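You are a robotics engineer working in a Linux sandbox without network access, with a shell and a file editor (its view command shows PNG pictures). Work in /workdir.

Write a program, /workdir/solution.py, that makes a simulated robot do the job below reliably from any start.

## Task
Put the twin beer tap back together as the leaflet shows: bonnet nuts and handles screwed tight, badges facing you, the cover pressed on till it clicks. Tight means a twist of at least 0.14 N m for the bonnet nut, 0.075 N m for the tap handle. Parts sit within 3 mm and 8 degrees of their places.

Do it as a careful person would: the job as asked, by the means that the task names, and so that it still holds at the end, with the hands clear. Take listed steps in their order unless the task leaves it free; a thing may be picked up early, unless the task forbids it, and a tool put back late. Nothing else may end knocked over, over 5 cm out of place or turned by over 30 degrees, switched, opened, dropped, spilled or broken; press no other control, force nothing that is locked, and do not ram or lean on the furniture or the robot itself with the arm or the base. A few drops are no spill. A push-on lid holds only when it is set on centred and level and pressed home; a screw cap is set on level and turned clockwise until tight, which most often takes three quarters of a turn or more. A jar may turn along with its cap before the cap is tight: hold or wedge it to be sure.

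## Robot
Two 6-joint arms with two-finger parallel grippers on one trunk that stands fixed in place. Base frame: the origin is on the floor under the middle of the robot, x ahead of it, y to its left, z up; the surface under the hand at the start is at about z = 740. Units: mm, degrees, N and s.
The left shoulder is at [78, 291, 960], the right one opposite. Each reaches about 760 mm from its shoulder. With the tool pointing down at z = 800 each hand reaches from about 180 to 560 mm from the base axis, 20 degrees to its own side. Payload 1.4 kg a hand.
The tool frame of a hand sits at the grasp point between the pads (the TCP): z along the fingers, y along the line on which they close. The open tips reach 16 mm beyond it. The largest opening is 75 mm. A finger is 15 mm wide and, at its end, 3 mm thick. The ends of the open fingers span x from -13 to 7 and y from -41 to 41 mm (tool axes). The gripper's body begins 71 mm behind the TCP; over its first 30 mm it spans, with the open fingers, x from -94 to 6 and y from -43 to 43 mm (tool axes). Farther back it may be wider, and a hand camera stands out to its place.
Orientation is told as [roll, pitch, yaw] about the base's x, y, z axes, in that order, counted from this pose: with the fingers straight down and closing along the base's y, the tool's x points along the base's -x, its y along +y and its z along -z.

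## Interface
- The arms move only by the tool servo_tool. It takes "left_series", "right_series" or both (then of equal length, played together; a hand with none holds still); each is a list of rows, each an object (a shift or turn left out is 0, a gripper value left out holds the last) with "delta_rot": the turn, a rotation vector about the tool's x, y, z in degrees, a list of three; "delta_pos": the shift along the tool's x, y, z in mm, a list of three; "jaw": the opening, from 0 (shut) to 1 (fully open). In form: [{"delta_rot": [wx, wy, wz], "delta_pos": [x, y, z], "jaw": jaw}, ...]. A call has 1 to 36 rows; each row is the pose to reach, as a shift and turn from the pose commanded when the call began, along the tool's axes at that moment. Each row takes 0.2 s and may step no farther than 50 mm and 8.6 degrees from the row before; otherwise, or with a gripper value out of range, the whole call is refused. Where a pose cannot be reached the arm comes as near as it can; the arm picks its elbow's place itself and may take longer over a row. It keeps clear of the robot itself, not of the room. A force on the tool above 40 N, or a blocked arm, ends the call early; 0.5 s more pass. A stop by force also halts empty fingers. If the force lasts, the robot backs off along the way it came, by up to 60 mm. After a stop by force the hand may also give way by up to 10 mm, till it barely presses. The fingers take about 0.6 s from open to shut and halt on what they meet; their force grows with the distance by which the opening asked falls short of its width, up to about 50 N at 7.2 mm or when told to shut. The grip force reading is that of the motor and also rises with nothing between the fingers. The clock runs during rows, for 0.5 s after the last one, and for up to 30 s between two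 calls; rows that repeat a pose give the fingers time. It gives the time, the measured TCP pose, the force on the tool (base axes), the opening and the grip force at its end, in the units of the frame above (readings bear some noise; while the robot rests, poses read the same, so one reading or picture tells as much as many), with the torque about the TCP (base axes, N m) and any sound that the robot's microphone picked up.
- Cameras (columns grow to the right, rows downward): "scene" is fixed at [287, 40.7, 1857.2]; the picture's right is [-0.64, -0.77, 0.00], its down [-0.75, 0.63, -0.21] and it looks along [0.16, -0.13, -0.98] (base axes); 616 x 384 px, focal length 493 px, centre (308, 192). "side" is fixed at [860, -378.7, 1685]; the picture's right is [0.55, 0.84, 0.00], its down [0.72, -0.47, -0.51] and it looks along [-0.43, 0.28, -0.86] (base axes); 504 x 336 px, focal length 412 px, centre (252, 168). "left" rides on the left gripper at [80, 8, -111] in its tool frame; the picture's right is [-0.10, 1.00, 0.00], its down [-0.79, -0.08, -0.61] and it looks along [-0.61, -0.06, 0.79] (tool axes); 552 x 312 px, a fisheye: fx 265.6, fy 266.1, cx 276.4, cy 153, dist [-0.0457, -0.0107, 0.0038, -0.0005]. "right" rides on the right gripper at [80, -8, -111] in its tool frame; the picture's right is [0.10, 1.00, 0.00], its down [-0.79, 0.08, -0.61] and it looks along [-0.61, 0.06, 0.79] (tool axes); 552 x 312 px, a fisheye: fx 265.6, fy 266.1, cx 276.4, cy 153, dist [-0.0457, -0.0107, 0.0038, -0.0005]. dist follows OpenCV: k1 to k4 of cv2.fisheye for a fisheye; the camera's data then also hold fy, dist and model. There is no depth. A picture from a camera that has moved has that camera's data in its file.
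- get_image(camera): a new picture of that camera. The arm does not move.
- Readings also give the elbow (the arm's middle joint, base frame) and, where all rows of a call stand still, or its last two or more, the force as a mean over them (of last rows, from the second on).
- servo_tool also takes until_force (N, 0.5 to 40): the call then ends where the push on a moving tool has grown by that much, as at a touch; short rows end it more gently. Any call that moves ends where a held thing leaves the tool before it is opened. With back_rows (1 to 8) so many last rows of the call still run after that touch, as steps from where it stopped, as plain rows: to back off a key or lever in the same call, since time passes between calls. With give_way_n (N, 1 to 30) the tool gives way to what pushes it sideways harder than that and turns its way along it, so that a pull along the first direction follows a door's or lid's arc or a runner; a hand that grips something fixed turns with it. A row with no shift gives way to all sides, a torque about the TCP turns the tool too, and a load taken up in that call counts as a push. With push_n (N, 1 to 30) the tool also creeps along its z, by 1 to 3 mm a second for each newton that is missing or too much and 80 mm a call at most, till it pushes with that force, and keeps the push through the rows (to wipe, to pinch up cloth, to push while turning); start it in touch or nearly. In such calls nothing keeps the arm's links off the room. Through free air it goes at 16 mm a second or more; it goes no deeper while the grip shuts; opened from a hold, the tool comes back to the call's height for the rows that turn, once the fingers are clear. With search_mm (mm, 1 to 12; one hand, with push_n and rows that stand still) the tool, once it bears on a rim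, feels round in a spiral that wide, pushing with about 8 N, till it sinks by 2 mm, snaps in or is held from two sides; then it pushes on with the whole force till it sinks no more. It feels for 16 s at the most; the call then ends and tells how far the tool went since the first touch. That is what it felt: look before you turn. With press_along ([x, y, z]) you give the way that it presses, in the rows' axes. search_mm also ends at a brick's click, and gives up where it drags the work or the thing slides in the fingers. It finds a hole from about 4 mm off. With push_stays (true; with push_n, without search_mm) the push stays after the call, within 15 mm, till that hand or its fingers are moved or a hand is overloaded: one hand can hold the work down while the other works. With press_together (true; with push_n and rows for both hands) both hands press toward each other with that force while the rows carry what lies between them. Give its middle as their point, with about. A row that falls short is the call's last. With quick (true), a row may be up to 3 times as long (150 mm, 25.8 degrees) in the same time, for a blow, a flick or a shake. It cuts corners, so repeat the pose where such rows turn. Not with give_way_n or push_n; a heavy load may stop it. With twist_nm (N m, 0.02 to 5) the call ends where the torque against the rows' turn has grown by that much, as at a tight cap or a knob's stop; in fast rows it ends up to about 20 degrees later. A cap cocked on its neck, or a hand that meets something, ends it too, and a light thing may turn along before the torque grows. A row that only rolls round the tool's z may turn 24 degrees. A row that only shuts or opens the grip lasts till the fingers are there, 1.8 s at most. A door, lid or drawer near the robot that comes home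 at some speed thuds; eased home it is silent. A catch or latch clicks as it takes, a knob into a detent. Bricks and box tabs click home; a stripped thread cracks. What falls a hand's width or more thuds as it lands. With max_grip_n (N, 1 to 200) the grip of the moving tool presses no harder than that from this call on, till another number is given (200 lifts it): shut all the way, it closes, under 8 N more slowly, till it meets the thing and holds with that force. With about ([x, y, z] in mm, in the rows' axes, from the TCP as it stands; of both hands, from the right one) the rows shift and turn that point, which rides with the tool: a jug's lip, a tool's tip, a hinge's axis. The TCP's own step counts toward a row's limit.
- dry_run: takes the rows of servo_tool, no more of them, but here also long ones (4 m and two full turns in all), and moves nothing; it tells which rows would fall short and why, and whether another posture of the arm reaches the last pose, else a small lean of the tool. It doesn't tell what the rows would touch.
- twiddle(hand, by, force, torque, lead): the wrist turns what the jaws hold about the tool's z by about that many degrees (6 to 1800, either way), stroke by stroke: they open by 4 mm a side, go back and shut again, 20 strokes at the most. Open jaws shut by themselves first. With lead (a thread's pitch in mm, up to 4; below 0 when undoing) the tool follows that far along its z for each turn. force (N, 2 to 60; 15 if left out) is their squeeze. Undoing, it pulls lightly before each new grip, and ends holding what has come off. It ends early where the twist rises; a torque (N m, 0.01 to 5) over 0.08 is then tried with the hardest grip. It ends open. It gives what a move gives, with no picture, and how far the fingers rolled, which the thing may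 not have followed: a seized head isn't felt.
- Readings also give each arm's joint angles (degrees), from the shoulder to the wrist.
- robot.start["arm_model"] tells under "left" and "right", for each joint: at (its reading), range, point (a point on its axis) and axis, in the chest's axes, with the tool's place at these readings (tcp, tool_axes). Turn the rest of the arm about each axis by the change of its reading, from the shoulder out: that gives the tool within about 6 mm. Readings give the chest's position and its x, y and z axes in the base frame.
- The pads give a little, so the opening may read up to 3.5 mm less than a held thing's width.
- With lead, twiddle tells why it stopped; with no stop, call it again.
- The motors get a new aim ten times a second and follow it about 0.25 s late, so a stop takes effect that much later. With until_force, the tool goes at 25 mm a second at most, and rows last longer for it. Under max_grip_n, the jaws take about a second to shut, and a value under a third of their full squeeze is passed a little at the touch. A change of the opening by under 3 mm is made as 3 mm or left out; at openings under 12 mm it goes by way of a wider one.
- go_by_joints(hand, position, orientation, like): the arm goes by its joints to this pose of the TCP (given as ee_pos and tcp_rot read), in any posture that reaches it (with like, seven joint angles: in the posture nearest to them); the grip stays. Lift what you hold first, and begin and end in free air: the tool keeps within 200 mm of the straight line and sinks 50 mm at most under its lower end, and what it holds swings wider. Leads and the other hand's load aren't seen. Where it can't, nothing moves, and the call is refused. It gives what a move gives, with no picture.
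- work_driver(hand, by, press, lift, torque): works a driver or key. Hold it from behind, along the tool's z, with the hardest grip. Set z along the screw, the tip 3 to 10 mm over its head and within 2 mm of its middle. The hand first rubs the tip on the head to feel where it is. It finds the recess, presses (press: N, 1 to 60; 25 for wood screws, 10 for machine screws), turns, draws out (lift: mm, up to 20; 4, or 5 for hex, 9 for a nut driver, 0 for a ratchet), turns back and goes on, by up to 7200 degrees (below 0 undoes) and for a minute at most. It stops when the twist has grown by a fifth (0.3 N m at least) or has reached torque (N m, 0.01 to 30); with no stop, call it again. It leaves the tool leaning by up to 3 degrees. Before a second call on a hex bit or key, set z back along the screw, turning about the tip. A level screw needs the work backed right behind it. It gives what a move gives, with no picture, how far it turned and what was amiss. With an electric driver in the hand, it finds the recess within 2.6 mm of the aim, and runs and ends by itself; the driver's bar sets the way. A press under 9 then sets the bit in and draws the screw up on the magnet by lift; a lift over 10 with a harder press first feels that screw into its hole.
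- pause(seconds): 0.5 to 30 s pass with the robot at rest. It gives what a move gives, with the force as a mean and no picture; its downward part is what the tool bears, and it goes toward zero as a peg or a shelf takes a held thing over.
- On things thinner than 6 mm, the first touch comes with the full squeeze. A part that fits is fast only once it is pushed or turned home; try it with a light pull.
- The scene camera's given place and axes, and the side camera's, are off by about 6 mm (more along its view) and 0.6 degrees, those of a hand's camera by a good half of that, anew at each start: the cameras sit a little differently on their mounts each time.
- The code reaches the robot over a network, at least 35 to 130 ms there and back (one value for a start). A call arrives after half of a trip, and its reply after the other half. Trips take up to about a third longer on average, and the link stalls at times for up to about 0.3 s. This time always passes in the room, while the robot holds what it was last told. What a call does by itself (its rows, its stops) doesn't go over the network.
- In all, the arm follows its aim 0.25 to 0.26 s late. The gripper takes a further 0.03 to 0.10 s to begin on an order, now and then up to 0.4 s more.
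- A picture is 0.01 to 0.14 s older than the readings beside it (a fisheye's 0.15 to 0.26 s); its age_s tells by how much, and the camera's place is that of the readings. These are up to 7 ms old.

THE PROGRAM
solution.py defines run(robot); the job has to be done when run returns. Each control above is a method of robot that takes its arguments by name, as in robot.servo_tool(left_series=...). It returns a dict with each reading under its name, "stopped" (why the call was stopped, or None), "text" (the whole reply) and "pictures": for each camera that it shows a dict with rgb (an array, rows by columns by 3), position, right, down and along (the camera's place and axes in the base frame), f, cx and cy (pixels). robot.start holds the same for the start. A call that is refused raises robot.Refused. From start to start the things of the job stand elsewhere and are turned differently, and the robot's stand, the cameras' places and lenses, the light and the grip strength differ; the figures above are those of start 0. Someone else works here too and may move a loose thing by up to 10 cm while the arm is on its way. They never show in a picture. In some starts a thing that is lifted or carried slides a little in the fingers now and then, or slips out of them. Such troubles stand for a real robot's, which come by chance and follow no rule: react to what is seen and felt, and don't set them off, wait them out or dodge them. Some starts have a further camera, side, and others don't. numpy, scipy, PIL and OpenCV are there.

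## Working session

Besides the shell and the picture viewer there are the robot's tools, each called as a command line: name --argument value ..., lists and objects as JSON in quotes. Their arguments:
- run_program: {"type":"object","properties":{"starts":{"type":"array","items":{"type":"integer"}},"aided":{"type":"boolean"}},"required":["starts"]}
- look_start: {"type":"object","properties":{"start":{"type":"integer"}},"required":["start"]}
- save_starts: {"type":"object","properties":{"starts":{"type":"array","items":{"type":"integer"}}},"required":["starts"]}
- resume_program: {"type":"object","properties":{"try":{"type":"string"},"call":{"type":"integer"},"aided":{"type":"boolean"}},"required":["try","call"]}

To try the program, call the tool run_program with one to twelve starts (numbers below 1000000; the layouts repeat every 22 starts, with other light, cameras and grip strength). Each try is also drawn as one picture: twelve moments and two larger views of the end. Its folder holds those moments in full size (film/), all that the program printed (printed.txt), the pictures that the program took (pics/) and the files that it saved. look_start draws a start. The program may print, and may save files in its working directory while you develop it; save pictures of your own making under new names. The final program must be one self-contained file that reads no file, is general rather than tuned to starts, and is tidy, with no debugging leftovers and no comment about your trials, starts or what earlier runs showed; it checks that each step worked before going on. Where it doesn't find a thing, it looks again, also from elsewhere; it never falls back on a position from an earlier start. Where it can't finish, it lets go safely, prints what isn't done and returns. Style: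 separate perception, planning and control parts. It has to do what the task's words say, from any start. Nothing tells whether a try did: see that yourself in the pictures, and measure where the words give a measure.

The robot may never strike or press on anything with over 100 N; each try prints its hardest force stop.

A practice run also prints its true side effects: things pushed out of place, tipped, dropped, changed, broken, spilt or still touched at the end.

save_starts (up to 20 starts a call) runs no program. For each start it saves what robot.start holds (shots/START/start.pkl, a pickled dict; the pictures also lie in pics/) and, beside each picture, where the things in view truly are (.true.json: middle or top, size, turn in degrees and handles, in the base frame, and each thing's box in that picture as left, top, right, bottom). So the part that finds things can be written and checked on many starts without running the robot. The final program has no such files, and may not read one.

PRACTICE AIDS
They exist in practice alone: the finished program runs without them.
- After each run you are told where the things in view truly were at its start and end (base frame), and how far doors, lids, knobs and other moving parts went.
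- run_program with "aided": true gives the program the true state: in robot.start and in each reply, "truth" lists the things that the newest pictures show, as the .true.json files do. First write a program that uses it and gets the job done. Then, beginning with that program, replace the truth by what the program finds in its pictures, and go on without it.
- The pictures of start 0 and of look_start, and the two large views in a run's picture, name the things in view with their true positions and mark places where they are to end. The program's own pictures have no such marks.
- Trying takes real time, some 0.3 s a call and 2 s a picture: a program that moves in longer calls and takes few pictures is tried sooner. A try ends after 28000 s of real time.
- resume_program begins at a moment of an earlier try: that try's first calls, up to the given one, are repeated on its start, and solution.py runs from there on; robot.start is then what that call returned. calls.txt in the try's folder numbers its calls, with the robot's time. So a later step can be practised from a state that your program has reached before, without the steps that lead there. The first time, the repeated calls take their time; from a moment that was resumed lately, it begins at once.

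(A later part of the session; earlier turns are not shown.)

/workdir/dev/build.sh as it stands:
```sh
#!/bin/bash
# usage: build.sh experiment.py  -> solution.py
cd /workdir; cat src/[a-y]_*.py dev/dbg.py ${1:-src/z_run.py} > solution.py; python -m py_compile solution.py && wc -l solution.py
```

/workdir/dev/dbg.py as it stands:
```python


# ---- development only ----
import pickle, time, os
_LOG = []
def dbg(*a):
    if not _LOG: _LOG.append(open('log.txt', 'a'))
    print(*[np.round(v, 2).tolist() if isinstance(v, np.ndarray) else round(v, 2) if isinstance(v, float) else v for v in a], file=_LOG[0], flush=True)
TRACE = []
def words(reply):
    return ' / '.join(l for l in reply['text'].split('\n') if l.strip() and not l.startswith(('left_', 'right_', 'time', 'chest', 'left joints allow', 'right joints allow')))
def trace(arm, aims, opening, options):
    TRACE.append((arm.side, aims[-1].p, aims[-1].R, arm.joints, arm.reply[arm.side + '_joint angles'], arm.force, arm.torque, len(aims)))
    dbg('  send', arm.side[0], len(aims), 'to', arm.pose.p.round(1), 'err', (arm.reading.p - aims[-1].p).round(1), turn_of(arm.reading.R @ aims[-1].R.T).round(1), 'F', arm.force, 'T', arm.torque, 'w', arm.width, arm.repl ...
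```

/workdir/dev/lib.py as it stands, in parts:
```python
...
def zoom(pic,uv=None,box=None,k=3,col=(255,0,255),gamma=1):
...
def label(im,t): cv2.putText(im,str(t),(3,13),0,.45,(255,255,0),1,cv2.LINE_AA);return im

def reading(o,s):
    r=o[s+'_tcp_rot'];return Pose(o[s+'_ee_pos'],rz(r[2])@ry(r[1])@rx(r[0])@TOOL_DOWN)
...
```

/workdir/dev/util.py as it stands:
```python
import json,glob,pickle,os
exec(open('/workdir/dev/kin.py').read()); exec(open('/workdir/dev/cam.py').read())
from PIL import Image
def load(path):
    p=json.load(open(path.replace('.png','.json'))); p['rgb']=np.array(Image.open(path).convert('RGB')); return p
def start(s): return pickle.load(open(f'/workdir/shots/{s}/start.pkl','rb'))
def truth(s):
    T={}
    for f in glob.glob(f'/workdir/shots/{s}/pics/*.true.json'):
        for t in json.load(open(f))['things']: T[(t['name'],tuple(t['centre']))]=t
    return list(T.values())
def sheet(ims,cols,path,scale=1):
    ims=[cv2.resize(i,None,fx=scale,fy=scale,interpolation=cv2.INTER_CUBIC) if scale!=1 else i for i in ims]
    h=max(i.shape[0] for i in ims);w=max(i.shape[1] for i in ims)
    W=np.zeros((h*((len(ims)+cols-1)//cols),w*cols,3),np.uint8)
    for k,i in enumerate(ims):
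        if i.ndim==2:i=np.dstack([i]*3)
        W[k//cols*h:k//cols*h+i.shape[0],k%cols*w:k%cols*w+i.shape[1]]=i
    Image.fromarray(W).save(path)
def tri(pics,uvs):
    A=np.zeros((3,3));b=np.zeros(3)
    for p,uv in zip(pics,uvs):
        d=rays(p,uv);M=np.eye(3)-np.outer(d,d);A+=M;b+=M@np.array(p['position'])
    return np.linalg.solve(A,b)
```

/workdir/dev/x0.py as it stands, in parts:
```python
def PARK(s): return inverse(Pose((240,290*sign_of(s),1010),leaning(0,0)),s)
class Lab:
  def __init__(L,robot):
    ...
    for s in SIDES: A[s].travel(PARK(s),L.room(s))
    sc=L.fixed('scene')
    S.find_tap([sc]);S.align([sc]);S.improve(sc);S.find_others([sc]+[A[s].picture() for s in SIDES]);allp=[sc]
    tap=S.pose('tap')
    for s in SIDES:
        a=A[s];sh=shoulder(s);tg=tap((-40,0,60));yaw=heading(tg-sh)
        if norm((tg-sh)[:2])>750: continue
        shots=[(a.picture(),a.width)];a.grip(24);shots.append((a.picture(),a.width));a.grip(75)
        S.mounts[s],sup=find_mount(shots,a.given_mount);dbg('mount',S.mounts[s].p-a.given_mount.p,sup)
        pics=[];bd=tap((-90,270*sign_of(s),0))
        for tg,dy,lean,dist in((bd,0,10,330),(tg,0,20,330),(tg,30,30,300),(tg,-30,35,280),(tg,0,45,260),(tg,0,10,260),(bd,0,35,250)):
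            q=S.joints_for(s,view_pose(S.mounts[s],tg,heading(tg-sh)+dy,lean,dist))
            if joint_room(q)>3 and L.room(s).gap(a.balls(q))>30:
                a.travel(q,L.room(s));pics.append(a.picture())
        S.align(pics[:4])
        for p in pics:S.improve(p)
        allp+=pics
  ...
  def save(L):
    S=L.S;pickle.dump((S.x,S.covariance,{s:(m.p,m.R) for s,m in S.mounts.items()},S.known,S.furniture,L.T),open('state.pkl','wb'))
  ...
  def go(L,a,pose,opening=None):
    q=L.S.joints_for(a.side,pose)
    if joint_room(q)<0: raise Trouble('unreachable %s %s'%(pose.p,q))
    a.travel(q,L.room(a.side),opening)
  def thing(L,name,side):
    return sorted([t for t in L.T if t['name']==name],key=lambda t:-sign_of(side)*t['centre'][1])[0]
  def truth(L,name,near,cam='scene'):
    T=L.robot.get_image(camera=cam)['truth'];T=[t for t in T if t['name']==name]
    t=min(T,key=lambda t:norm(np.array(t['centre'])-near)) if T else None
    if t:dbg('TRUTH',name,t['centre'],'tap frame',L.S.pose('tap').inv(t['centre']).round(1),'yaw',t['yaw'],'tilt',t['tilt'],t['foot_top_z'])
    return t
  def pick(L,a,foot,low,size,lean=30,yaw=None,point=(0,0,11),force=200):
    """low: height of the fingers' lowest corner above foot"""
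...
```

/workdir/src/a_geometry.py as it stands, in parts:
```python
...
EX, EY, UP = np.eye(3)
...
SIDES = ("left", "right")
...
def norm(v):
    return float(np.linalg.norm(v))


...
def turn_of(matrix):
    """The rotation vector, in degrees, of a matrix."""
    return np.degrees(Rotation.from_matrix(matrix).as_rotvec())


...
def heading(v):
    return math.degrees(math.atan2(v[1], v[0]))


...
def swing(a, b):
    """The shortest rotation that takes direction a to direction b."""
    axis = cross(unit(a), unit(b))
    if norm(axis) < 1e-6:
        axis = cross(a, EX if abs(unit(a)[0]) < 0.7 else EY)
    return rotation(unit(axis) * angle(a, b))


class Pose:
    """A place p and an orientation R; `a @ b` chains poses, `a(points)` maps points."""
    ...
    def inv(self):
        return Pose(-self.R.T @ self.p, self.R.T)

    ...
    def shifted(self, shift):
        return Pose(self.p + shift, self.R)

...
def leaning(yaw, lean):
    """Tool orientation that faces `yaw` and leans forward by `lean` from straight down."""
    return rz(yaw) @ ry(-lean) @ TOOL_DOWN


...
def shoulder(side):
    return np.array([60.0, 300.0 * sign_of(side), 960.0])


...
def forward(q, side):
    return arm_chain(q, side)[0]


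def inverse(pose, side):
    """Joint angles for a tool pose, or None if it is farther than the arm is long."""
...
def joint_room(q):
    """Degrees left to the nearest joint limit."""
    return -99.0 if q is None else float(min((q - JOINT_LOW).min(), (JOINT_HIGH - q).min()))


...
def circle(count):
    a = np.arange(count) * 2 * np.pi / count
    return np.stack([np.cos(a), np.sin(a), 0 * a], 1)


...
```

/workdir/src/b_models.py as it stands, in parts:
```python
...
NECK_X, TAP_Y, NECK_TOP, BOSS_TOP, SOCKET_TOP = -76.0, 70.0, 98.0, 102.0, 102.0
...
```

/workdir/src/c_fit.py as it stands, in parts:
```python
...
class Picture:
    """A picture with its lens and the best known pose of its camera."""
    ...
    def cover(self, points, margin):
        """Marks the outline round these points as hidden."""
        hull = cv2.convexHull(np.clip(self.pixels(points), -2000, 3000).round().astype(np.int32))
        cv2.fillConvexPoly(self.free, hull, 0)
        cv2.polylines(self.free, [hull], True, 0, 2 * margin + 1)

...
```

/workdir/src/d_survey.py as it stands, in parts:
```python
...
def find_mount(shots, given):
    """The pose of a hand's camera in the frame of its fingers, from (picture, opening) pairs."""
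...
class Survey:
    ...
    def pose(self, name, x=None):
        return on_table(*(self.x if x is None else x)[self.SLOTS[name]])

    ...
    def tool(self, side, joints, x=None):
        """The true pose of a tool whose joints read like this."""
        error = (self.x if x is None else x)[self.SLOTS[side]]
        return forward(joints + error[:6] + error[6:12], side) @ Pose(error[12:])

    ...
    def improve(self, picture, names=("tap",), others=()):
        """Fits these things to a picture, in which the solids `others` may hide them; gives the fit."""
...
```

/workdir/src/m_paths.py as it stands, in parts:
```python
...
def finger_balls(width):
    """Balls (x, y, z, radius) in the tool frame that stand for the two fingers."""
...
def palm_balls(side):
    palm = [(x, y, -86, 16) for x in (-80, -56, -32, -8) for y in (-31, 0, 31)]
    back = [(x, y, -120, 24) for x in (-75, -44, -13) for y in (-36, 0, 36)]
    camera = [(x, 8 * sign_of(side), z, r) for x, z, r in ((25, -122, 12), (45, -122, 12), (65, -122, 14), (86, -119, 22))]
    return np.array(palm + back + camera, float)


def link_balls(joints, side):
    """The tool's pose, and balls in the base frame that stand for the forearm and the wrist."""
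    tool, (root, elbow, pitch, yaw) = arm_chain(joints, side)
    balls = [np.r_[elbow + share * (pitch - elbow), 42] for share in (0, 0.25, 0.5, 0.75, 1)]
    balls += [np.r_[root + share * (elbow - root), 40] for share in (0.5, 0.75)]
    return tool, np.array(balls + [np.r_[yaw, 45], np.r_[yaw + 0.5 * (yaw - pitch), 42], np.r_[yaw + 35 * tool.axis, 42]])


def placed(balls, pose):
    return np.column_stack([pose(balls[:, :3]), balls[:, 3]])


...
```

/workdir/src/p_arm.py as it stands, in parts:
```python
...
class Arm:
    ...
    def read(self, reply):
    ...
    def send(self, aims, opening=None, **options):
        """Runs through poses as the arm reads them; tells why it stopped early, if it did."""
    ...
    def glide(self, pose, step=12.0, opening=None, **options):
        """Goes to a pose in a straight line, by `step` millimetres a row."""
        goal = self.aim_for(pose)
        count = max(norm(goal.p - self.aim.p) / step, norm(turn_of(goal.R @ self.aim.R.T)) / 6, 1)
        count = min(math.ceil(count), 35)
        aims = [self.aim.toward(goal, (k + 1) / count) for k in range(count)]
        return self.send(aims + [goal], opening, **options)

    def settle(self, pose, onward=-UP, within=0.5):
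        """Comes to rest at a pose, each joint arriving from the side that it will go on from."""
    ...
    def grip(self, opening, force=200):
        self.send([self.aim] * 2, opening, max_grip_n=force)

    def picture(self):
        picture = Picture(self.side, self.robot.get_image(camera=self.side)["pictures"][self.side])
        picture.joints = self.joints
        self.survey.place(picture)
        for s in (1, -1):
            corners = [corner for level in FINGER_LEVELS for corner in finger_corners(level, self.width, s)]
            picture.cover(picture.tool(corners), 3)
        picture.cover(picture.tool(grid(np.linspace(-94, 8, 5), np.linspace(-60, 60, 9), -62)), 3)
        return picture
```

```bash
cd /workdir/dev; f=$(ls -d ../runs/* | tail -1); grep -E "^(x |TRUTH|grasped|expected|mount|before|CREEP|SLOW)" $f/log.txt;  python - $f <<'E'
from lib import *
D=pickle.load(open(sys.argv[1]+'/d.pkl','rb'))
ims=[]
class P:pass
for n,k,rgb,uv,_,_ in D:
    p=P();p.rgb=rgb;c=(276,110) if uv is None else uv
    ims.append(label(zoom(p,None,(c[0]-80,c[1]-70,c[0]+80,c[1]+70),3,gamma=.75),n+' '+k))
sheet(ims,3,'../v/a.png')
E
```

```text
mount [-2.65, -2.47, 2.83] 0.78
mount [0.05, -0.4, -4.86] 0.75
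before truth [527.28, -13.86, -0.64, 455.84, 264.52, -1.93, 372.66, -319.24, -25.94]
x [0.49, 0.02, 0.42, -0.16, 1.89, -1.19, 0.2, -0.03, -0.03, -0.06, -0.09, 0.06, -1.58, -1.67, 0.16] [-0.23, 0.3, -0.17, 1.49, 0.92, 0.56, 0.06, -0.11, -0.04, 0.14, 0.3, 0.13, -2.65, 1.36, 1.83] [531.73, -10.14, -0.09, 457.85, 267.36, -1.36, 380.58, -317.31, -25.25]
CREEP [0.05, 0.2, -0.55, 0.24, -0.16, -0.3]
CREEP [0.0, 0.12, -0.28, 0.23, -0.1, -0.25]
CREEP [-0.05, 0.07, -0.06, -0.09, -0.18, -0.31]
CREEP [0.0, 0.22, -0.45, 0.21, -0.11, -0.26]
CREEP [0.03, 0.05, 0.13, 0.07, -0.18, -0.23]
CREEP [0.03, 0.04, -0.06, -0.08, -0.21, -0.07]
CREEP [-0.04, 0.04, -0.29, 0.12, -0.25, -0.22]
CREEP [-0.13, 0.02, -0.21, 0.02, -0.35, -0.3]
CREEP [-0.19, 0.1, -0.24, 0.03, -0.25, -0.17]
CREEP [-0.15, 0.07, -0.16, -0.05, -0.28, -0.31]
CREEP [0.1, 0.16, -0.15, 0.38, 0.34, 0.11]
CREEP [0.23, 0.24, -0.1, 0.5, 0.54, 0.23]
CREEP [0.04, -0.02, 0.34, -0.06, 0.33, 0.23]
CREEP [-0.0, 0.09, 0.08, 0.12, 0.11, 0.11]
CREEP [0.07, 0.18, -0.07, 0.22, 0.2, 0.17]
CREEP [0.06, 0.24, -0.06, 0.19, 0.3, 0.25]
CREEP [-0.03, 0.25, -0.03, 0.28, 0.04, 0.1]
CREEP [0.16, 0.44, -0.4, 0.4, 0.2, 0.27]
CREEP [0.07, 0.3, -0.17, 0.34, 0.15, 0.28]
CREEP [0.14, 0.11, 0.1, 0.13, 0.29, 0.09]
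SLOW [-0.19, -0.44, 0.46, -0.4, -0.31, -0.34] [0.04, 0.9, 1.19]
SLOW [-0.29, -0.09, 0.06, -0.04, -0.33, -0.33] [0.74, 1.3, 0.39]
SLOW [0.04, -0.22, 0.16, -0.21, -0.15, -0.23] [-0.16, -0.6, 0.99]
SLOW [-0.09, -0.14, 0.02, -0.33, -0.11, -0.51] [1.54, -0.1, 1.39]
SLOW [0.08, -0.42, 0.52, -0.46, 0.02, -0.11] [-0.66, -0.1, 0.79]
SLOW [-0.15, -0.13, 0.17, -0.22, -0.31, -0.3] [0.34, 0.4, 0.29]
grasped 6.6
TRUTH ball lever [498.0, 266.0, 854.0] tap frame [-34.2, 276.1, 114.0] yaw -92.0 tilt 0 [818.0, 890.0]
expected foot [498.1, 266.77, 818.87]
TRUTH ball lever [498.0, 266.0, 788.0] tap frame [-34.2, 276.1, 48.0] yaw -92.0 tilt 0 [752.0, 824.0]
grasped 33.7
TRUTH bonnet nut [416.0, -107.0, 811.0] tap frame [-115.6, -97.0, 71.0] yaw -3.0 tilt 2 [793.0, 829.0]
expected foot [417.53, -106.72, 794.03]
TRUTH bonnet nut [409.0, -110.0, 757.0] tap frame [-122.6, -100.0, 17.0] yaw -2.0 tilt 0 [740.0, 775.0]
grasped 48.6
TRUTH beer badge [495.0, 192.0, 849.0] tap frame [-37.0, 202.1, 109.0] yaw -91.0 tilt 0 [815.0, 882.0]
expected foot [495.7, 191.8, 816.27]
TRUTH beer badge [496.0, 192.0, 783.0] tap frame [-36.0, 202.1, 43.0] yaw -91.0 tilt 0 [750.0, 817.0]
```

View /workdir/v/a.png

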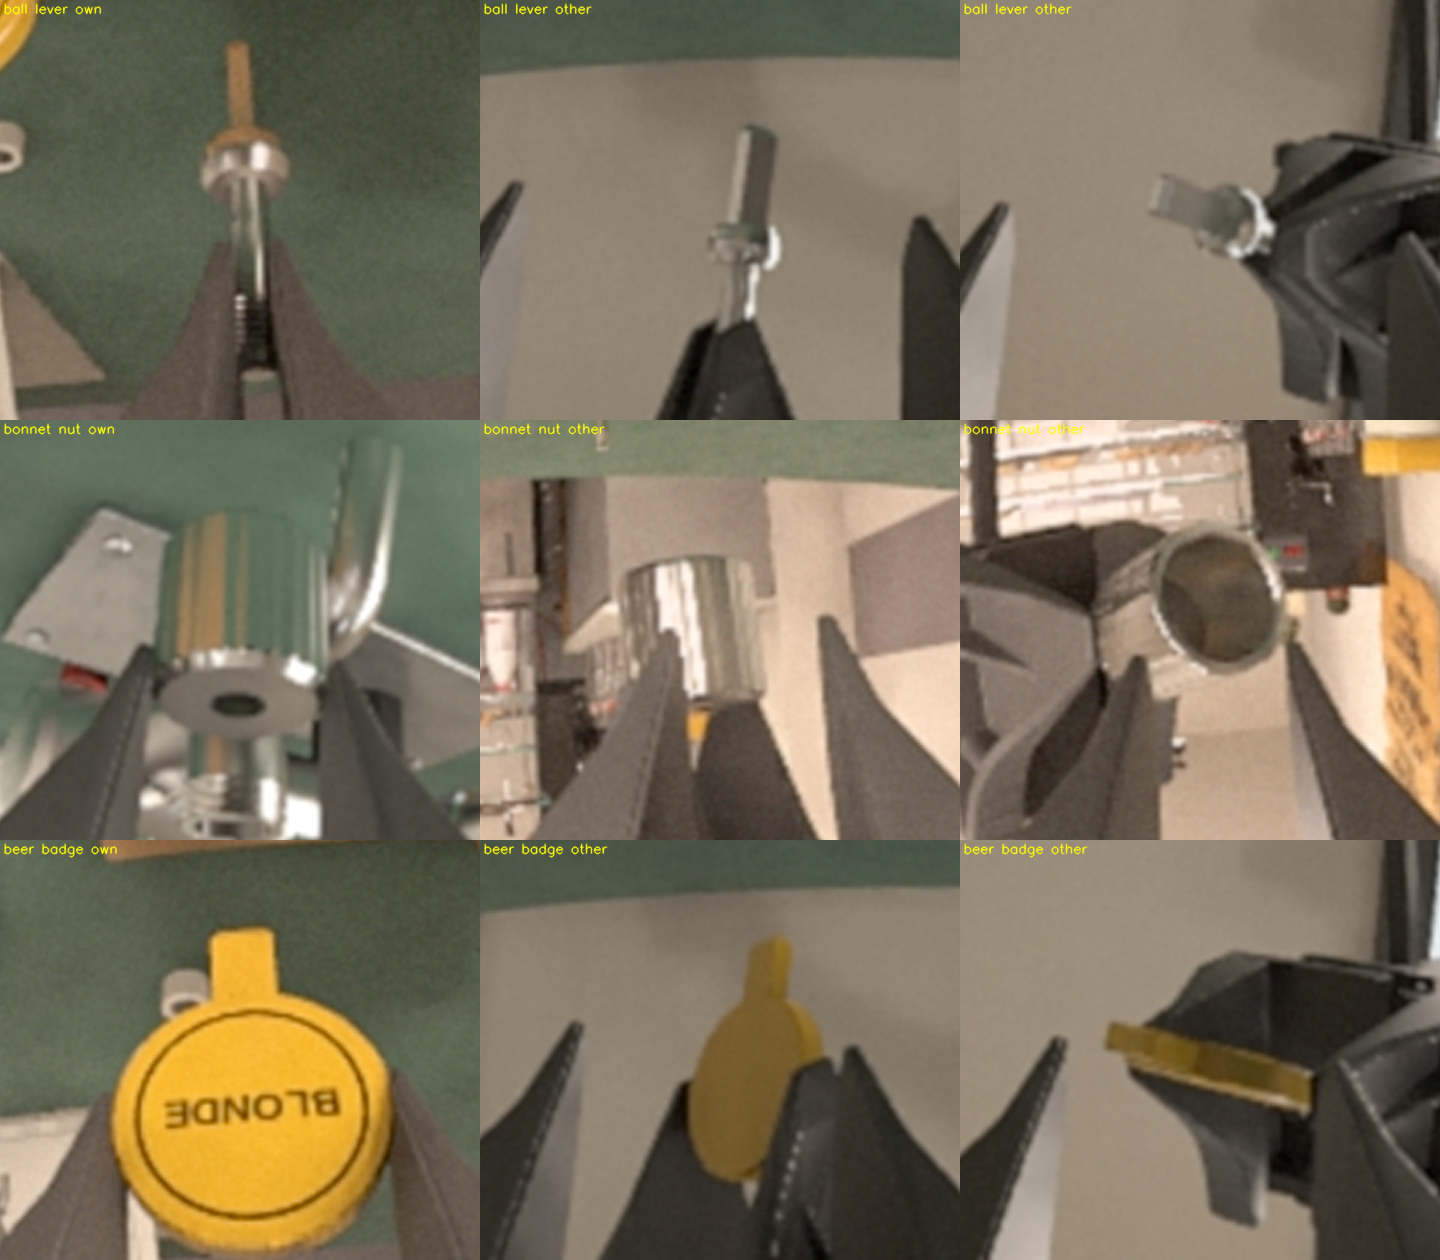

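```bash
cd /workdir/dev; cp ../runs/010_start3/state.pkl .; grep -n "" ../runs/010_start3/calls.txt | sed -n '38,46p' | cut -c1-110; grep -E "stopped" ../runs/010_start3/log.txt | cut -c1-400; cat >> x0.py <<'E'
  def hover(L,a,held,target,yaw,lean,h=15):
    """tool pose that puts the held part's foot at target, upright"""
    R=leaning(yaw,lean);R=swing((R@held.R)[:,2],UP)@R
    g=Pose(target-R@held.p,R)
    L.go(a,g.shifted(UP*(h+45)));L.look(a,held);a.settle(g.shifted(UP*h));L.look(a,held);a.settle(g.shifted(UP*h),within=1)
    return g
  def look(L,a,held,r=24,hh=40):
    p=a.picture();p.cover((p.tool@held)(np.r_[circle(8)*r,circle(8)*r+UP*hh]),2);L.S.improve(p);return p
  def where(L,a,held,tag=''):
    dbg('FOOT',tag,L.S.pose('tap').inv((a.pose@held).p).round(1),'F',a.force,'|',words(a.reply))
  def push(L,a,n,search=None,rows=4,**k):
    if search:k['search_mm']=search
    r=a.send([a.aim]*rows,push_n=n,press_along=(a.aim.R.T@-UP).tolist(),**k);a.aim=a.reading;return r
  def shot(L,a,tag):
    p=a.picture();cv2.imwrite('s_%03d_%s.png'%(len(TRACE),tag),p.rgb[...,::-1])
E
cat > x1.py <<'E'
def run(robot):
    L=Lab(robot);S=L.S;tap=lambda *p:S.pose('tap')(p)
    for name,side,low,size,pt,tg,lean,push in(('manifold cover','right',2,44,(0,0,11),(0,0,102),30,25),('seat ring','right',5,18,(0,0,12),(NECK_X,-70,98),25,15),('seat ring','left',5,18,(0,0,12),(NECK_X,70,98),25,15)):
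        a=L.A[side];t=L.thing(name,side);foot=np.r_[t['centre'][:2],t['foot_top_z'][0]]
        g,held=L.pick(a,foot,low,size,lean=lean,point=pt,force=200)
        L.truth(name,a.pose.p,side);L.where(a,held,'lifted')
        g=L.hover(a,held,tap(*tg),heading(tap(*tg)-shoulder(side)),lean,10);L.truth(name,a.pose.p,side);L.where(a,held,'hover');L.shot(a,'hover')
        a.glide(g.shifted(-UP*12),2,until_force=4);L.where(a,held,'touch');L.truth(name,a.pose.p,side)
        L.push(a,push,4);L.where(a,held,'search');L.truth(name,a.pose.p,side);L.shot(a,'pushed')
        a.grip(size+12);a.glide(a.pose.shifted(UP*50));L.truth(name,a.pose.p,side);L.shot(a,'free')
        L.go(a,forward(PARK(side),side));L.save()
E
cat x0.py x1.py > x.py; ./build.sh dev/x.py
```

```text
38:38 53.6 s servo_tool
39:39 56.0 s servo_tool
40:40 57.1 s servo_tool
41:41 58.1 s servo_tool
42:42 59.2 s servo_tool
43:43 60.2 s servo_tool
44:44 61.3 s servo_tool
45:45 62.3 s servo_tool
46:46 63.4 s servo_tool
  send r 5 to [398.5, -108.4, 782.9] err [-10.1, -0.3, 14.5] [0.3, 3.0, 0.6] F [0.4, 0.0, -0.8] T [0.0, 0.02, 0.03] w 49.9 0.1  stops so far: 1, the hardest at 40 N / stopped in row 3 (right hand): the force on the tool passed its limit at 40 N (the readings are from after the stop); the commanded pose is now the measured one
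  send r 10 to [400.2, -110.8, 779.5] err [-4.6, -4.3, 12.0] [-0.9, 1.0, 0.8] F [1.7, 0.5, 4.6] T [-0.05, -0.06, -0.02] w 33.7 18.3  stops so far: 2, the hardest at 41 N / stopped in row 10 (right hand): the force on the tool passed its limit at 41 N (the readings are from after the stop); the commanded pose is now the measured one
1168 solution.py
```

resume_program --try "010_start3" --call 38 --aided true

```text
start 3: the program crashed; ended at 54 s after 0 calls; force stops 0; side effects: none; picture: runs/011_start3/film.png
truly, at the start (base frame, mm): seat ring middle [608.0, 162.0, 746.0], turned 105.0 degrees; ball lever middle [498.0, 267.0, 788.0], turned -91.0 degrees; friction ring middle [347.0, 169.0, 744.0], turned 82.0 degrees; beer badge middle [496.0, 192.0, 783.0], turned -91.0 degrees; seat ring middle [327.0, 22.0, 746.0], turned 138.0 degrees; ball lever middle [417.0, -335.0, 788.0], turned -115.0 degrees; friction ring middle [586.0, -77.0, 744.0], turned 100.0 degrees; water badge middle [450.0, -267.0, 783.0], turned -115.0 degrees; bonnet nut middle [365.0, 105.0, 757.0], turned 31.0 degrees; tap handle middle [303.0, 207.0, 751.0], turned -25.0 degrees; bonnet nut middle [407.0, -107.0, 757.0], turned -2.0 degrees; tap handle middle [301.0, -265.0, 756.0], turned -140.0 degrees; manifold cover middle [262.0, -84.0, 747.0], turned -165.0 degrees; parts board middle [458.0, 267.0, 759.0], turned -91.0 degrees; parts board middle [381.0, -317.0, 759.0], turned -115.0 degrees
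truly, at the end (base frame, mm): seat ring middle [608.0, 162.0, 746.0], turned 105.0 degrees; ball lever middle [498.0, 267.0, 788.0], turned -91.0 degrees; friction ring middle [347.0, 169.0, 744.0], turned 82.0 degrees; beer badge middle [496.0, 192.0, 783.0], turned -91.0 degrees; seat ring middle [327.0, 22.0, 746.0], turned 138.0 degrees; ball lever middle [417.0, -335.0, 788.0], turned -115.0 degrees; friction ring middle [586.0, -77.0, 744.0], turned 100.0 degrees; water badge middle [450.0, -267.0, 783.0], turned -115.0 degrees; bonnet nut middle [365.0, 105.0, 757.0], turned 31.0 degrees; tap handle middle [303.0, 207.0, 751.0], turned -25.0 degrees; bonnet nut middle [407.0, -107.0, 757.0], turned -2.0 degrees; tap handle middle [301.0, -265.0, 756.0], turned -140.0 degrees; manifold cover middle [262.0, -84.0, 747.0], turned -165.0 degrees; parts board middle [458.0, 267.0, 759.0], turned -91.0 degrees; parts board middle [381.0, -317.0, 759.0], turned -115.0 degrees; leaflet middle [797.0, -82.0, 873.0], turned -88.0 degrees
Traceback (most recent call last):
  File "solution.py", line 1159, in run
    L=Lab(robot);S=L.S;tap=lambda *p:S.pose('tap')(p)
  File "solution.py", line 1076, in __init__
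    L.robot=robot;L.S=S=Survey();L.A=A={s:Arm(robot,s,S) for s in SIDES};L.T={}
                                          ~~~^^^^^^^^^^^
  File "solution.py", line 960, in __init__
    self.given_mount = self.reading.inv @ Picture(side, robot.start["pictures"][side]).given
                                                        ~~~~~~~~~~~~~~~~~~~~~~~^^^^^^
KeyError: 'left'
```

```bash
cd /workdir/dev; cat > show.py <<'E'
from lib import *
f=sorted(glob.glob('/workdir/runs/*'))[-1] if len(sys.argv)<2 or sys.argv[1]=='-' else glob.glob('/workdir/runs/'+sys.argv[1]+'*')[0]
pat=sys.argv[2] if len(sys.argv)>2 else ''
class P:pass
ims=[]
for n in sorted(glob.glob(f+'/s_*%s*.png'%pat))[-18:]:
    p=P();p.rgb=np.array(Image.open(n));ims.append(label(zoom(p,None,(196,30,356,190),2,gamma=.75),os.path.basename(n)))
sheet(ims,min(6,len(ims)),'/workdir/v/a.png')
E
f=$(ls -d ../runs/* | tail -1); grep -E "^(TRUTH|grasped|FOOT)" $f/log.txt | cut -c1-420; python show.py
```

```text
grep: ../runs/011_start3/log.txt: No such file or directory
Traceback (most recent call last):
  File "/workdir/dev/show.py", line 8, in <module>
    sheet(ims,min(6,len(ims)),'/workdir/v/a.png')
    ~~~~~^^^^^^^^^^^^^^^^^^^^^^^^^^^^^^^^^^^^^^^^
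  File "<string>", line 11, in sheet
ValueError: max() iterable argument is empty
```

View /workdir/v/a.png

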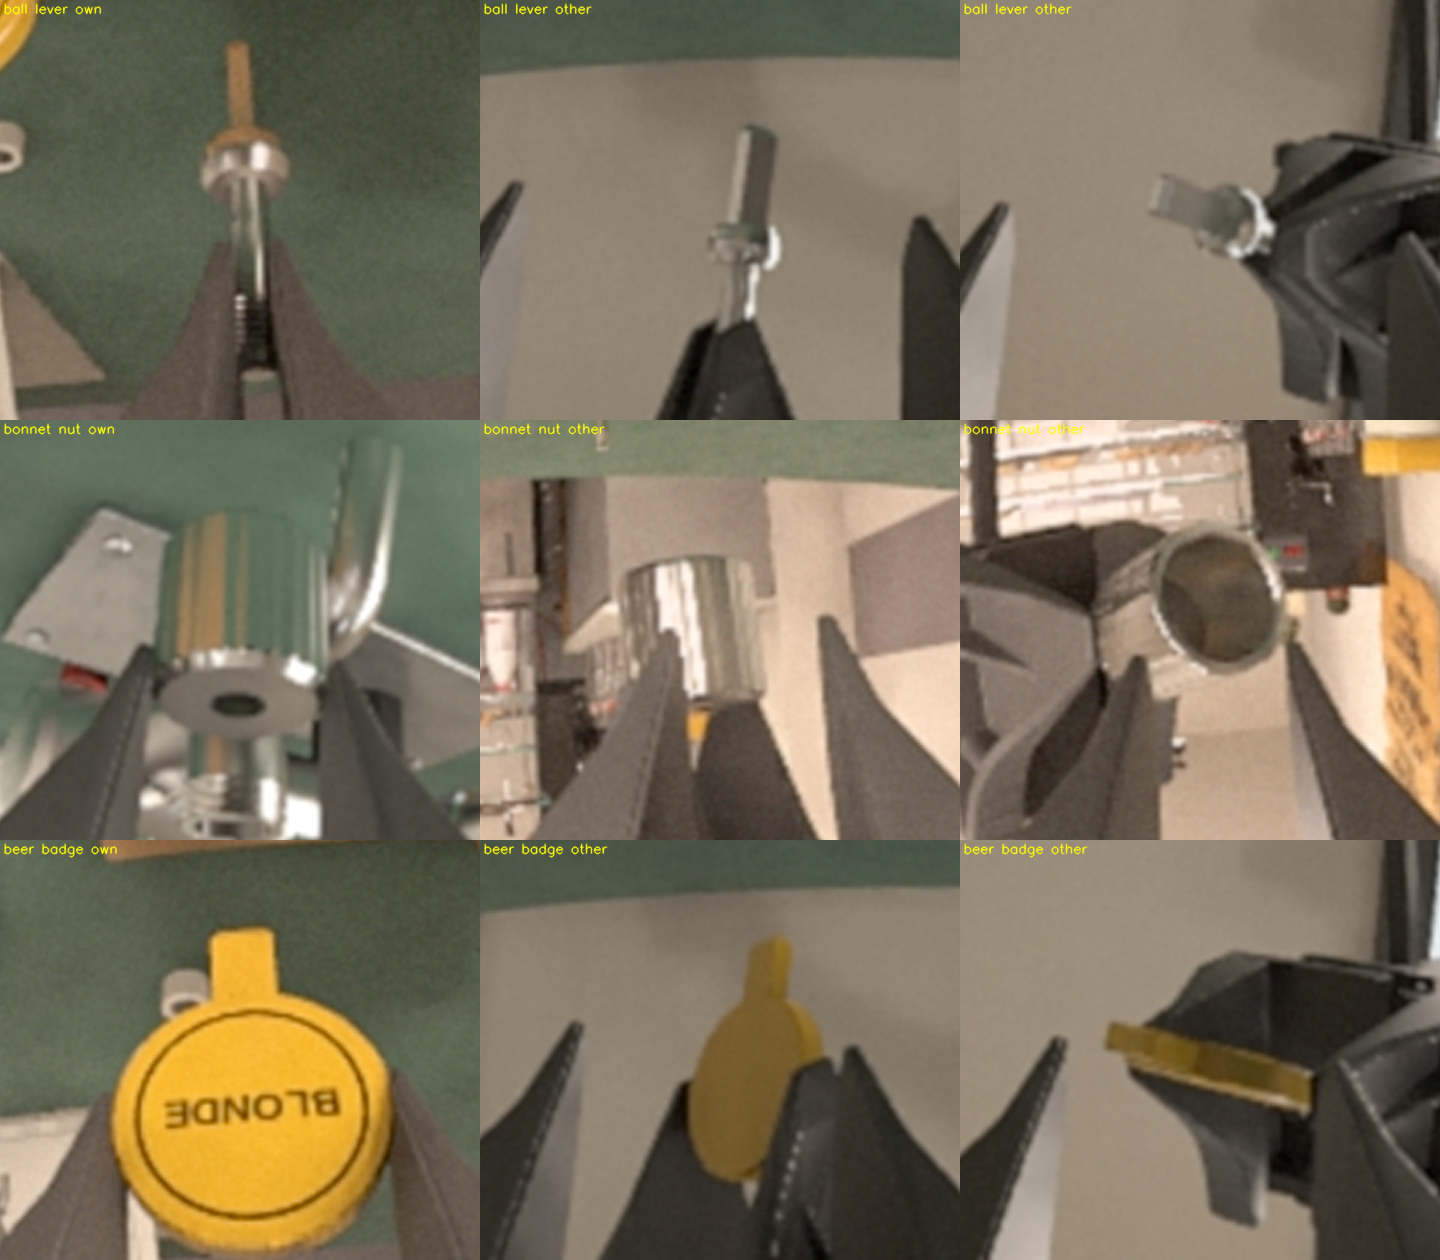

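```bash
cd /workdir/dev; python - <<'E'
from lib import *
D=pickle.load(open('../runs/008_start3/d.pkl','rb'))[0]
for s in SIDES:
    E=[e for e in D if e[0]==s]
    M=[forward(e[2],s).inv@Pose(e[5],e[6]) for e in E]
    print(np.mean([m.p for m in M],0),np.std([m.p for m in M],0),np.std([turn_of(m.R) for m in M],0),np.mean([turn_of(m.R) for m in M],0))
    m=Pose(np.mean([m.p for m in M],0),Rotation.from_matrix([m.R for m in M]).mean().as_matrix())
    A=np.array([e[2]-e[1] for e in E]);B=np.array([inverse(Pose(e[5],e[6])@m.inv,s)-e[1] for e in E]);C=np.array([np.array(e[3])[[0,1,3,4,5,6]]-e[1] for e in E])
    print(A.std(0),B.std(0),C.std(0),(A-B).std(0),(A-C).std(0),(B-C).std(0))
    print(np.std([forward(e[2],s).p-forward(e[1],s).p for e in E],0),np.std([(Pose(e[5],e[6])@m.inv).p-forward(e[1],s).p for e in E],0))
E
```

```text
[  80.84    7.79 -110.93] [0.17 0.21 0.17] [0.04 0.04 0.02] [-28.46 -31.4   91.71]
[0.12 0.2  0.27 0.27 0.29 0.25] [0.12 0.19 0.26 0.25 0.29 0.24] [0.12 0.21 0.26 0.25 0.29 0.26] [0.03 0.04 0.07 0.07 0.04 0.04] [0.03 0.05 0.07 0.06 0.05 0.03] [0.03 0.04 0.04 0.05 0.03 0.03]
[1.25 0.88 1.19] [1.23 0.89 1.22]
[  80.59   -7.44 -110.53] [0.21 0.17 0.14] [0.05 0.03 0.03] [-30.54 -27.72  81.04]
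[0.13 0.22 0.3  0.37 0.21 0.21] [0.13 0.23 0.29 0.36 0.21 0.21] [0.13 0.24 0.3  0.37 0.21 0.22] [0.02 0.03 0.07 0.06 0.04 0.03] [0.03 0.04 0.06 0.05 0.05 0.04] [0.03 0.03 0.06 0.04 0.03 0.03]
[1.29 1.11 1.46] [1.31 1.08 1.41]
```

```bash
cd /workdir/dev; python - <<'E'
s=open('../src/p_arm.py').read()
s=s.replace('''        self.given_mount = self.reading.inv @ Picture(side, robot.start["pictures"][side]).given
        survey.mounts[side] = self.given_mount
''','')
s=s.replace('''        picture.joints = self.joints
''','''        picture.joints = self.joints
        self.survey.mounts.setdefault(self.side, self.reading.inv @ picture.given)
''')
open('../src/p_arm.py','w').write(s)
s=open('x0.py').read()
s=s.replace("S.mounts[s],sup=find_mount(shots,a.given_mount);dbg('mount',S.mounts[s].p-a.given_mount.p,sup)","gm=S.mounts[s];S.mounts[s],sup=find_mount(shots,gm);dbg('mount',S.mounts[s].p-gm.p,sup)")
open('x0.py','w').write(s)
E
cat x0.py x1.py > x.py; ./build.sh dev/x.py
```

```text
1167 solution.py
```

resume_program --try "010_start3" --call 38 --aided true

```text
start 3: the program crashed; ended at 65 s after 10 calls; force stops 0; side effects: none; picture: runs/012_start3/film.png
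truly, at the start (base frame, mm): seat ring middle [608.0, 162.0, 746.0], turned 105.0 degrees; ball lever middle [498.0, 267.0, 788.0], turned -91.0 degrees; friction ring middle [347.0, 169.0, 744.0], turned 82.0 degrees; beer badge middle [496.0, 192.0, 783.0], turned -91.0 degrees; seat ring middle [327.0, 22.0, 746.0], turned 138.0 degrees; ball lever middle [417.0, -335.0, 788.0], turned -115.0 degrees; friction ring middle [586.0, -77.0, 744.0], turned 100.0 degrees; water badge middle [450.0, -267.0, 783.0], turned -115.0 degrees; bonnet nut middle [365.0, 105.0, 757.0], turned 31.0 degrees; tap handle middle [303.0, 207.0, 751.0], turned -25.0 degrees; bonnet nut middle [407.0, -107.0, 757.0], turned -2.0 degrees; tap handle middle [301.0, -265.0, 756.0], turned -140.0 degrees; manifold cover middle [262.0, -84.0, 747.0], turned -165.0 degrees; parts board middle [458.0, 267.0, 759.0], turned -91.0 degrees; parts board middle [381.0, -317.0, 759.0], turned -115.0 degrees
truly, at the end (base frame, mm): seat ring middle [608.0, 162.0, 746.0], turned 105.0 degrees; ball lever middle [498.0, 267.0, 788.0], turned -91.0 degrees; friction ring middle [347.0, 169.0, 744.0], turned 82.0 degrees; beer badge middle [496.0, 192.0, 783.0], turned -91.0 degrees; seat ring middle [327.0, 22.0, 746.0], turned 138.0 degrees; ball lever middle [417.0, -335.0, 788.0], turned -115.0 degrees; friction ring middle [586.0, -77.0, 744.0], turned 100.0 degrees; water badge middle [450.0, -267.0, 783.0], turned -115.0 degrees; bonnet nut middle [365.0, 105.0, 757.0], turned 31.0 degrees; tap handle middle [303.0, 207.0, 751.0], turned -25.0 degrees; bonnet nut middle [407.0, -107.0, 757.0], turned -2.0 degrees; tap handle middle [301.0, -265.0, 756.0], turned -140.0 degrees; manifold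 cover middle [262.0, -84.0, 747.0], turned -165.0 degrees; parts board middle [458.0, 267.0, 759.0], turned -91.0 degrees; parts board middle [381.0, -317.0, 759.0], turned -115.0 degrees; leaflet middle [797.0, -82.0, 873.0], turned -88.0 degrees
Traceback (most recent call last):
  File "solution.py", line 1163, in run
    g=L.hover(a,held,tap(*tg),heading(tap(*tg)-shoulder(side)),lean,10);L.truth(name,a.pose.p,side);L.where(a,held,'hover');L.shot(a,'hover')
  File "solution.py", line 1146, in hover
    L.go(a,g.shifted(UP*(h+45)));L.look(a,held);a.settle(g.shifted(UP*h));L.look(a,held);a.settle(g.shifted(UP*h),within=1)
    ~~~~^^^^^^^^^^^^^^^^^^^^^^^^
  File "solution.py", line 1125, in go
    a.travel(q,L.room(a.side),opening)
    ~~~~~~~~^^^^^^^^^^^^^^^^^^^^^^^^^^
  File "solution.py", line 1012, in travel
    if self.send(aims[first:first + 36], opening):
       ~~~~~~~~~^^^^^^^^^^^^^^^^^^^^^^^^^^^^^^^^^
  File "solution.py", line 988, in send
    self.read(self.robot.servo_tool(**{self.side + "_series": rows}, **options))
              ~~~~~~~~~~~~~~~~~~~~~^^^^^^^^^^^^^^^^^^^^^^^^^^^^^^^^^^^^^^^^^^^^
Refused: row 1 steps farther than a row can; nothing moved
```

```bash
cd /workdir/dev; f=$(ls -d ../runs/* | tail -1); grep -E "^(TRUTH|grasped|FOOT)" $f/log.txt | cut -c1-420; python show.py
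```

```text
grasped 0.0
TRUTH manifold cover [262.0, -84.0, 747.0] tap frame [-269.6, -74.3, 7.0] yaw -165.0 tilt 0 [740.0, 754.0]
FOOT lifted [-246.4, -48.8, 49.6] F [-0.7, -2.6, -1.4] | Traceback (most recent call last):
  File "/workdir/dev/show.py", line 8, in <module>
    sheet(ims,min(6,len(ims)),'/workdir/v/a.png')
    ~~~~~^^^^^^^^^^^^^^^^^^^^^^^^^^^^^^^^^^^^^^^^
  File "<string>", line 11, in sheet
ValueError: max() iterable argument is empty
```

```bash
cd /workdir/dev; f=$(ls -d ../runs/* | tail -1); cut -c1-330 $f/log.txt
```

```text
  send r 9 to [261.1, -91.0, 830.0] err [2.6, -3.0, 1.1] [-0.3, -0.0, -0.3] F [-1.9, -0.4, 1.5] T [-0.03, -0.01, -0.02] w 59.8 0.1  
  send r 7 to [259.6, -89.2, 808.1] err [1.3, -1.2, 24.0] [-0.4, 0.0, -0.3] F [-0.1, -0.7, 3.1] T [-0.06, 0.07, 0.03] w 59.8 0.1  right hand out of reach, approached as far as the arm can: row 1 (row 1: the arm would meet the robot's body; short by 17.0 mm and 0.0 degrees)
  send r 7 to [259.4, -89.3, 808.0] err [4.7, -0.1, 46.5] [-0.8, 0.1, -0.4] F [0.7, -1.1, 2.3] T [-0.01, 0.05, 0.04] w 59.8 0.0  right hand out of reach, approached as far as the arm can: row 1 (row 1: the arm would meet the robot's body; short by 19.0 mm and 1.0 degrees)
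  send r 7 to [259.4, -89.3, 808.0] err [10.0, 3.0, 67.1] [-1.3, 0.2, -0.6] F [0.0, -0.5, 2.4] T [-0.01, 0.02, -0.01] w 59.8 0.0  right hand out of reach, approached as far as the arm can: row 1 (row 1: the arm would meet the robot's body; short by 18.0 mm and 1.0 degrees)
  send r 7 to [259.4, -89.3, 808.0] err [16.9, 8.0, 85.5] [-1.7, 0.2, -0.8] F [0.3, 0.4, 1.0] T [0.0, 0.03, 0.01] w 59.8 0.0  right hand out of reach, approached as far as the arm can: row 1 (row 1: the arm would meet the robot's body; short by 16.0 mm and 1.0 degrees)
  send r 8 to [259.3, -89.3, 807.9] err [31.6, 21.7, 118.6] [-2.2, 0.3, -0.9] F [-0.1, 0.2, 2.0] T [0.01, 0.01, 0.05] w 59.8 0.1  right hand out of reach, approached as far as the arm can: row 1 (row 1: the arm would meet the robot's body; short by 7.0 mm and 0.0 degrees)
  send r 2 to [259.6, -88.9, 807.4] err [31.8, 22.1, 118.1] [-2.0, 0.3, -1.2] F [0.9, 1.0, -0.2] T [-0.04, 0.06, -0.02] w 0.0 39.2 {'max_grip_n': 200} 
grasped 0.0
  send r 9 to [282.5, -63.8, 856.9] err [34.8, 25.4, 118.6] [-1.7, -0.0, -1.0] F [-0.7, -2.6, -1.4] T [0.08, -0.07, 0.06] w 0.0 39.1  
TRUTH manifold cover [262.0, -84.0, 747.0] tap frame [-269.6, -74.3, 7.0] yaw -165.0 tilt 0 [740.0, 754.0]
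FOOT lifted [-246.4, -48.8, 49.6] F [-0.7, -2.6, -1.4] | 
```

```bash
cd /workdir/dev; cat > x1.py <<'E'
def run(robot):
    L=Lab(robot);S=L.S;a=L.A['right'];rnd=np.random.default_rng(0);D=[]
    while len(D)<500:
        p=rnd.uniform([130,-560,758],[330,120,930]);yaw=heading(p-shoulder('right'))+rnd.normal(0,45);g=Pose(p,leaning(yaw,rnd.uniform(-15,45)))
        q=inverse(g,'right')
        if joint_room(q)<4:continue
        rows=[dict(delta_pos=a.aim.inv(x.p).tolist(),delta_rot=turn_of(a.aim.R.T@x.R).tolist()) for x in (Pose((max(p[0],280),p[1]*.7-80,990),g.R),g)]
        r=robot.dry_run(right_series=rows);D.append((g.p,g.R,r['text']))
    pickle.dump(D,open('d.pkl','wb'))
    for d in D[:6]:dbg(d[0],d[2])
E
cat x0.py x1.py > x.py; ./build.sh dev/x.py
```

```text
1166 solution.py
```

resume_program --try "010_start3" --call 38 --aided true

```text
start 3: the program ran to its end; ended at 123 s after 500 calls; force stops 0; side effects: none; picture: runs/013_start3/film.png
truly, at the start (base frame, mm): seat ring middle [608.0, 162.0, 746.0], turned 105.0 degrees; ball lever middle [498.0, 267.0, 788.0], turned -91.0 degrees; friction ring middle [347.0, 169.0, 744.0], turned 82.0 degrees; beer badge middle [496.0, 192.0, 783.0], turned -91.0 degrees; seat ring middle [327.0, 22.0, 746.0], turned 138.0 degrees; ball lever middle [417.0, -335.0, 788.0], turned -115.0 degrees; friction ring middle [586.0, -77.0, 744.0], turned 100.0 degrees; water badge middle [450.0, -267.0, 783.0], turned -115.0 degrees; bonnet nut middle [365.0, 105.0, 757.0], turned 31.0 degrees; tap handle middle [303.0, 207.0, 751.0], turned -25.0 degrees; bonnet nut middle [407.0, -107.0, 757.0], turned -2.0 degrees; tap handle middle [301.0, -265.0, 756.0], turned -140.0 degrees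; manifold cover middle [262.0, -84.0, 747.0], turned -165.0 degrees; parts board middle [458.0, 267.0, 759.0], turned -91.0 degrees; parts board middle [381.0, -317.0, 759.0], turned -115.0 degrees
truly, at the end (base frame, mm): seat ring middle [608.0, 162.0, 746.0], turned 105.0 degrees; ball lever middle [498.0, 267.0, 788.0], turned -91.0 degrees; friction ring middle [347.0, 169.0, 744.0], turned 82.0 degrees; beer badge middle [496.0, 192.0, 783.0], turned -91.0 degrees; seat ring middle [327.0, 22.0, 746.0], turned 138.0 degrees; ball lever middle [417.0, -335.0, 788.0], turned -115.0 degrees; friction ring middle [586.0, -77.0, 744.0], turned 100.0 degrees; water badge middle [450.0, -267.0, 783.0], turned -115.0 degrees; bonnet nut middle [365.0, 105.0, 757.0], turned 31.0 degrees; tap handle middle [303.0, 207.0, 751.0], turned -25.0 degrees; bonnet nut middle [407.0, -107.0, 757.0], turned -2.0 degrees; tap handle middle [301.0, -265.0, 756.0], turned -140.0 degrees; manifold cover middle [262.0, -84.0, 747.0], turned -165.0 degrees; parts board middle [458.0, 267.0, 759.0], turned -91.0 degrees; parts board middle [381.0, -317.0, 759.0], turned -115.0 degrees; leaflet middle [797.0, -82.0, 873.0], turned -88.0 degrees
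```

```bash
cd /workdir/dev; f=$(ls -d ../runs/* | tail -1); cut -c1-400 $f/log.txt
```

```text
[312.55, -147.49, 883.47] every row is in reach
[293.17, -558.14, 905.47] every row is in reach
[165.13, 26.96, 851.13] right hand would fall short: row 2 (row 2: the arm would meet the robot's body; short by 32.0 mm and 0.0 degrees; no clear posture reaches the last pose from here)
[135.66, -475.49, 873.35] right hand would fall short: row 2 (row 2: the arm would meet the robot's body; short by 69.0 mm and 0.0 degrees; another posture of the arm reaches the last pose)
[206.74, 118.1, 926.7] every row is in reach
[267.69, -295.53, 781.24] every row is in reach
```

```bash
cd /workdir/dev; python - <<'E'
from lib import *
import re,collections
D=pickle.load(open('../runs/013_start3/d.pkl','rb'))
print(collections.Counter(re.sub(r'[\d.]+','N',d[2])[:110] for d in D).most_common(8))
D=[d for d in D if 'every' in d[2] or ('row 1' not in d[2] and 'body' in d[2])]
bad=np.array(['body' in d[2] for d in D]);print(len(D),bad.sum())
hand=np.r_[finger_balls(75),palm_balls('right')]
B=np.array([np.r_[placed(hand,Pose(d[0],d[1])),link_balls(inverse(Pose(d[0],d[1]),'right'),'right')[1][3:5],link_balls(inverse(Pose(d[0],d[1]),'right'),'right')[1][7:]] for d in D])
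def gaps(x):
    lo=np.array([-200,-x[1],x[2]]);hi=np.array([x[0],x[1],x[3]])
    e=np.maximum(lo-B[...,:3],B[...,:3]-hi);return (np.linalg.norm(np.maximum(e,0),axis=-1)+np.minimum(e.max(-1),0)-B[...,3]).min(1)
from scipy.optimize import minimize
def cost(x): return np.log1p(np.exp(np.clip(gaps(x)*np.where(bad,1,-1)/3,-30,8))).sum()
best=min((minimize(cost,x0,method='Nelder-Mead',options=dict(initial_simplex=x0+np.r_[np.zeros((1,4)),np.eye(4)*25])) for x0 in map(np.array,([140.,420,820,900],[150.,450,760,920]))),key=lambda r:r.fun);print(best.x,best.fun)
g=gaps(best.x)
for k in np.flatnonzero(bad&(g>2)|~bad&(g<-4)):print(bad[k],g[k].round(),D[k][0].round(),Pose(D[k][0],D[k][1])((86,-8,-119)).round(),re.findall('short by ([\d.]+)',D[k][2]))
E
```

```text
[('every row is in reach', 322), ("right hand would fall short: row N (row N: the arm would meet the robot's body; short by N mm and N degrees; n", 106), ('right hand would fall short: row N (row N: the arm would meet the other arm; short by N mm and N degrees; no c', 19), ('right hand would fall short: row N, N (row N: joint N at its end (N is at the shoulder); short by N mm and N d', 16), ('right hand would fall short: row N, N (row N: the arm would meet the other arm; short by N mm and N degrees; n', 13), ('right hand would fall short: row N (row N: joint N at its end (N is at the shoulder); short by N mm and N degr', 9), ('right hand would fall short: row N (row N: the arm would meet the other arm; short by N mm and N degrees; anot', 7), ("right hand would fall short: row N (row N: the arm would meet the robot's body; short by N mm and N degrees; a", 4)]
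432 110
[164.   439.23 738.32 857.35] 124.08452930989569
True 11.0 [ 136. -475.  873.] [  51. -384.  952.] ['69.0']
False -8.0 [ 268. -296.  781.] [ 166. -353.  871.] []
True 3.0 [ 160. -159.  878.] [  89. -270.  943.] ['63.0']
True 43.0 [ 175. -368.  917.] [ 100. -298. 1023.] ['11.0']
True 45.0 [ 160. -501.  885.] [  60. -400.  925.] ['75.0']
True 17.0 [ 182. -392.  891.] [  63. -319.  937.] ['94.0']
False -8.0 [236.  20. 789.] [151. -67. 871.] []
True 34.0 [ 177. -189.  909.] [ 106. -290.  988.] ['25.0']
True 39.0 [ 154. -409.  914.] [  99. -314. 1013.] ['15.0']
True 24.0 [ 152. -371.  898.] [ 109. -283. 1008.] ['4.0']
True 64.0 [ 288. -302.  918.] [ 144. -306.  943.] ['30.0']
True 7.0 [ 247. -265.  861.] [ 102. -263.  886.] ['106.0']
False -9.0 [ 285. -116.  788.] [ 163. -109.  870.] []
True 14.0 [ 172. -274.  889.] [  95. -219. 1002.] ['5.0']
True 9.0 [ 202. -297.  828.] [ 113. -263.  940.] ['32.0']
True 9.0 [ 189. -129.  882.] [  98. -240.  913.] ['58.0']
True 35.0 [ 149. -311.  909.] [  15. -267.  951.] ['101.0']
True 43.0 [ 143. -392.  918.] [  32. -322.  984.] ['86.0']
True 48.0 [ 222. -242.  865.] [ 121. -262.  970.] ['16.0']<stdin>:16: SyntaxWarning: invalid escape sequence '\d'
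```

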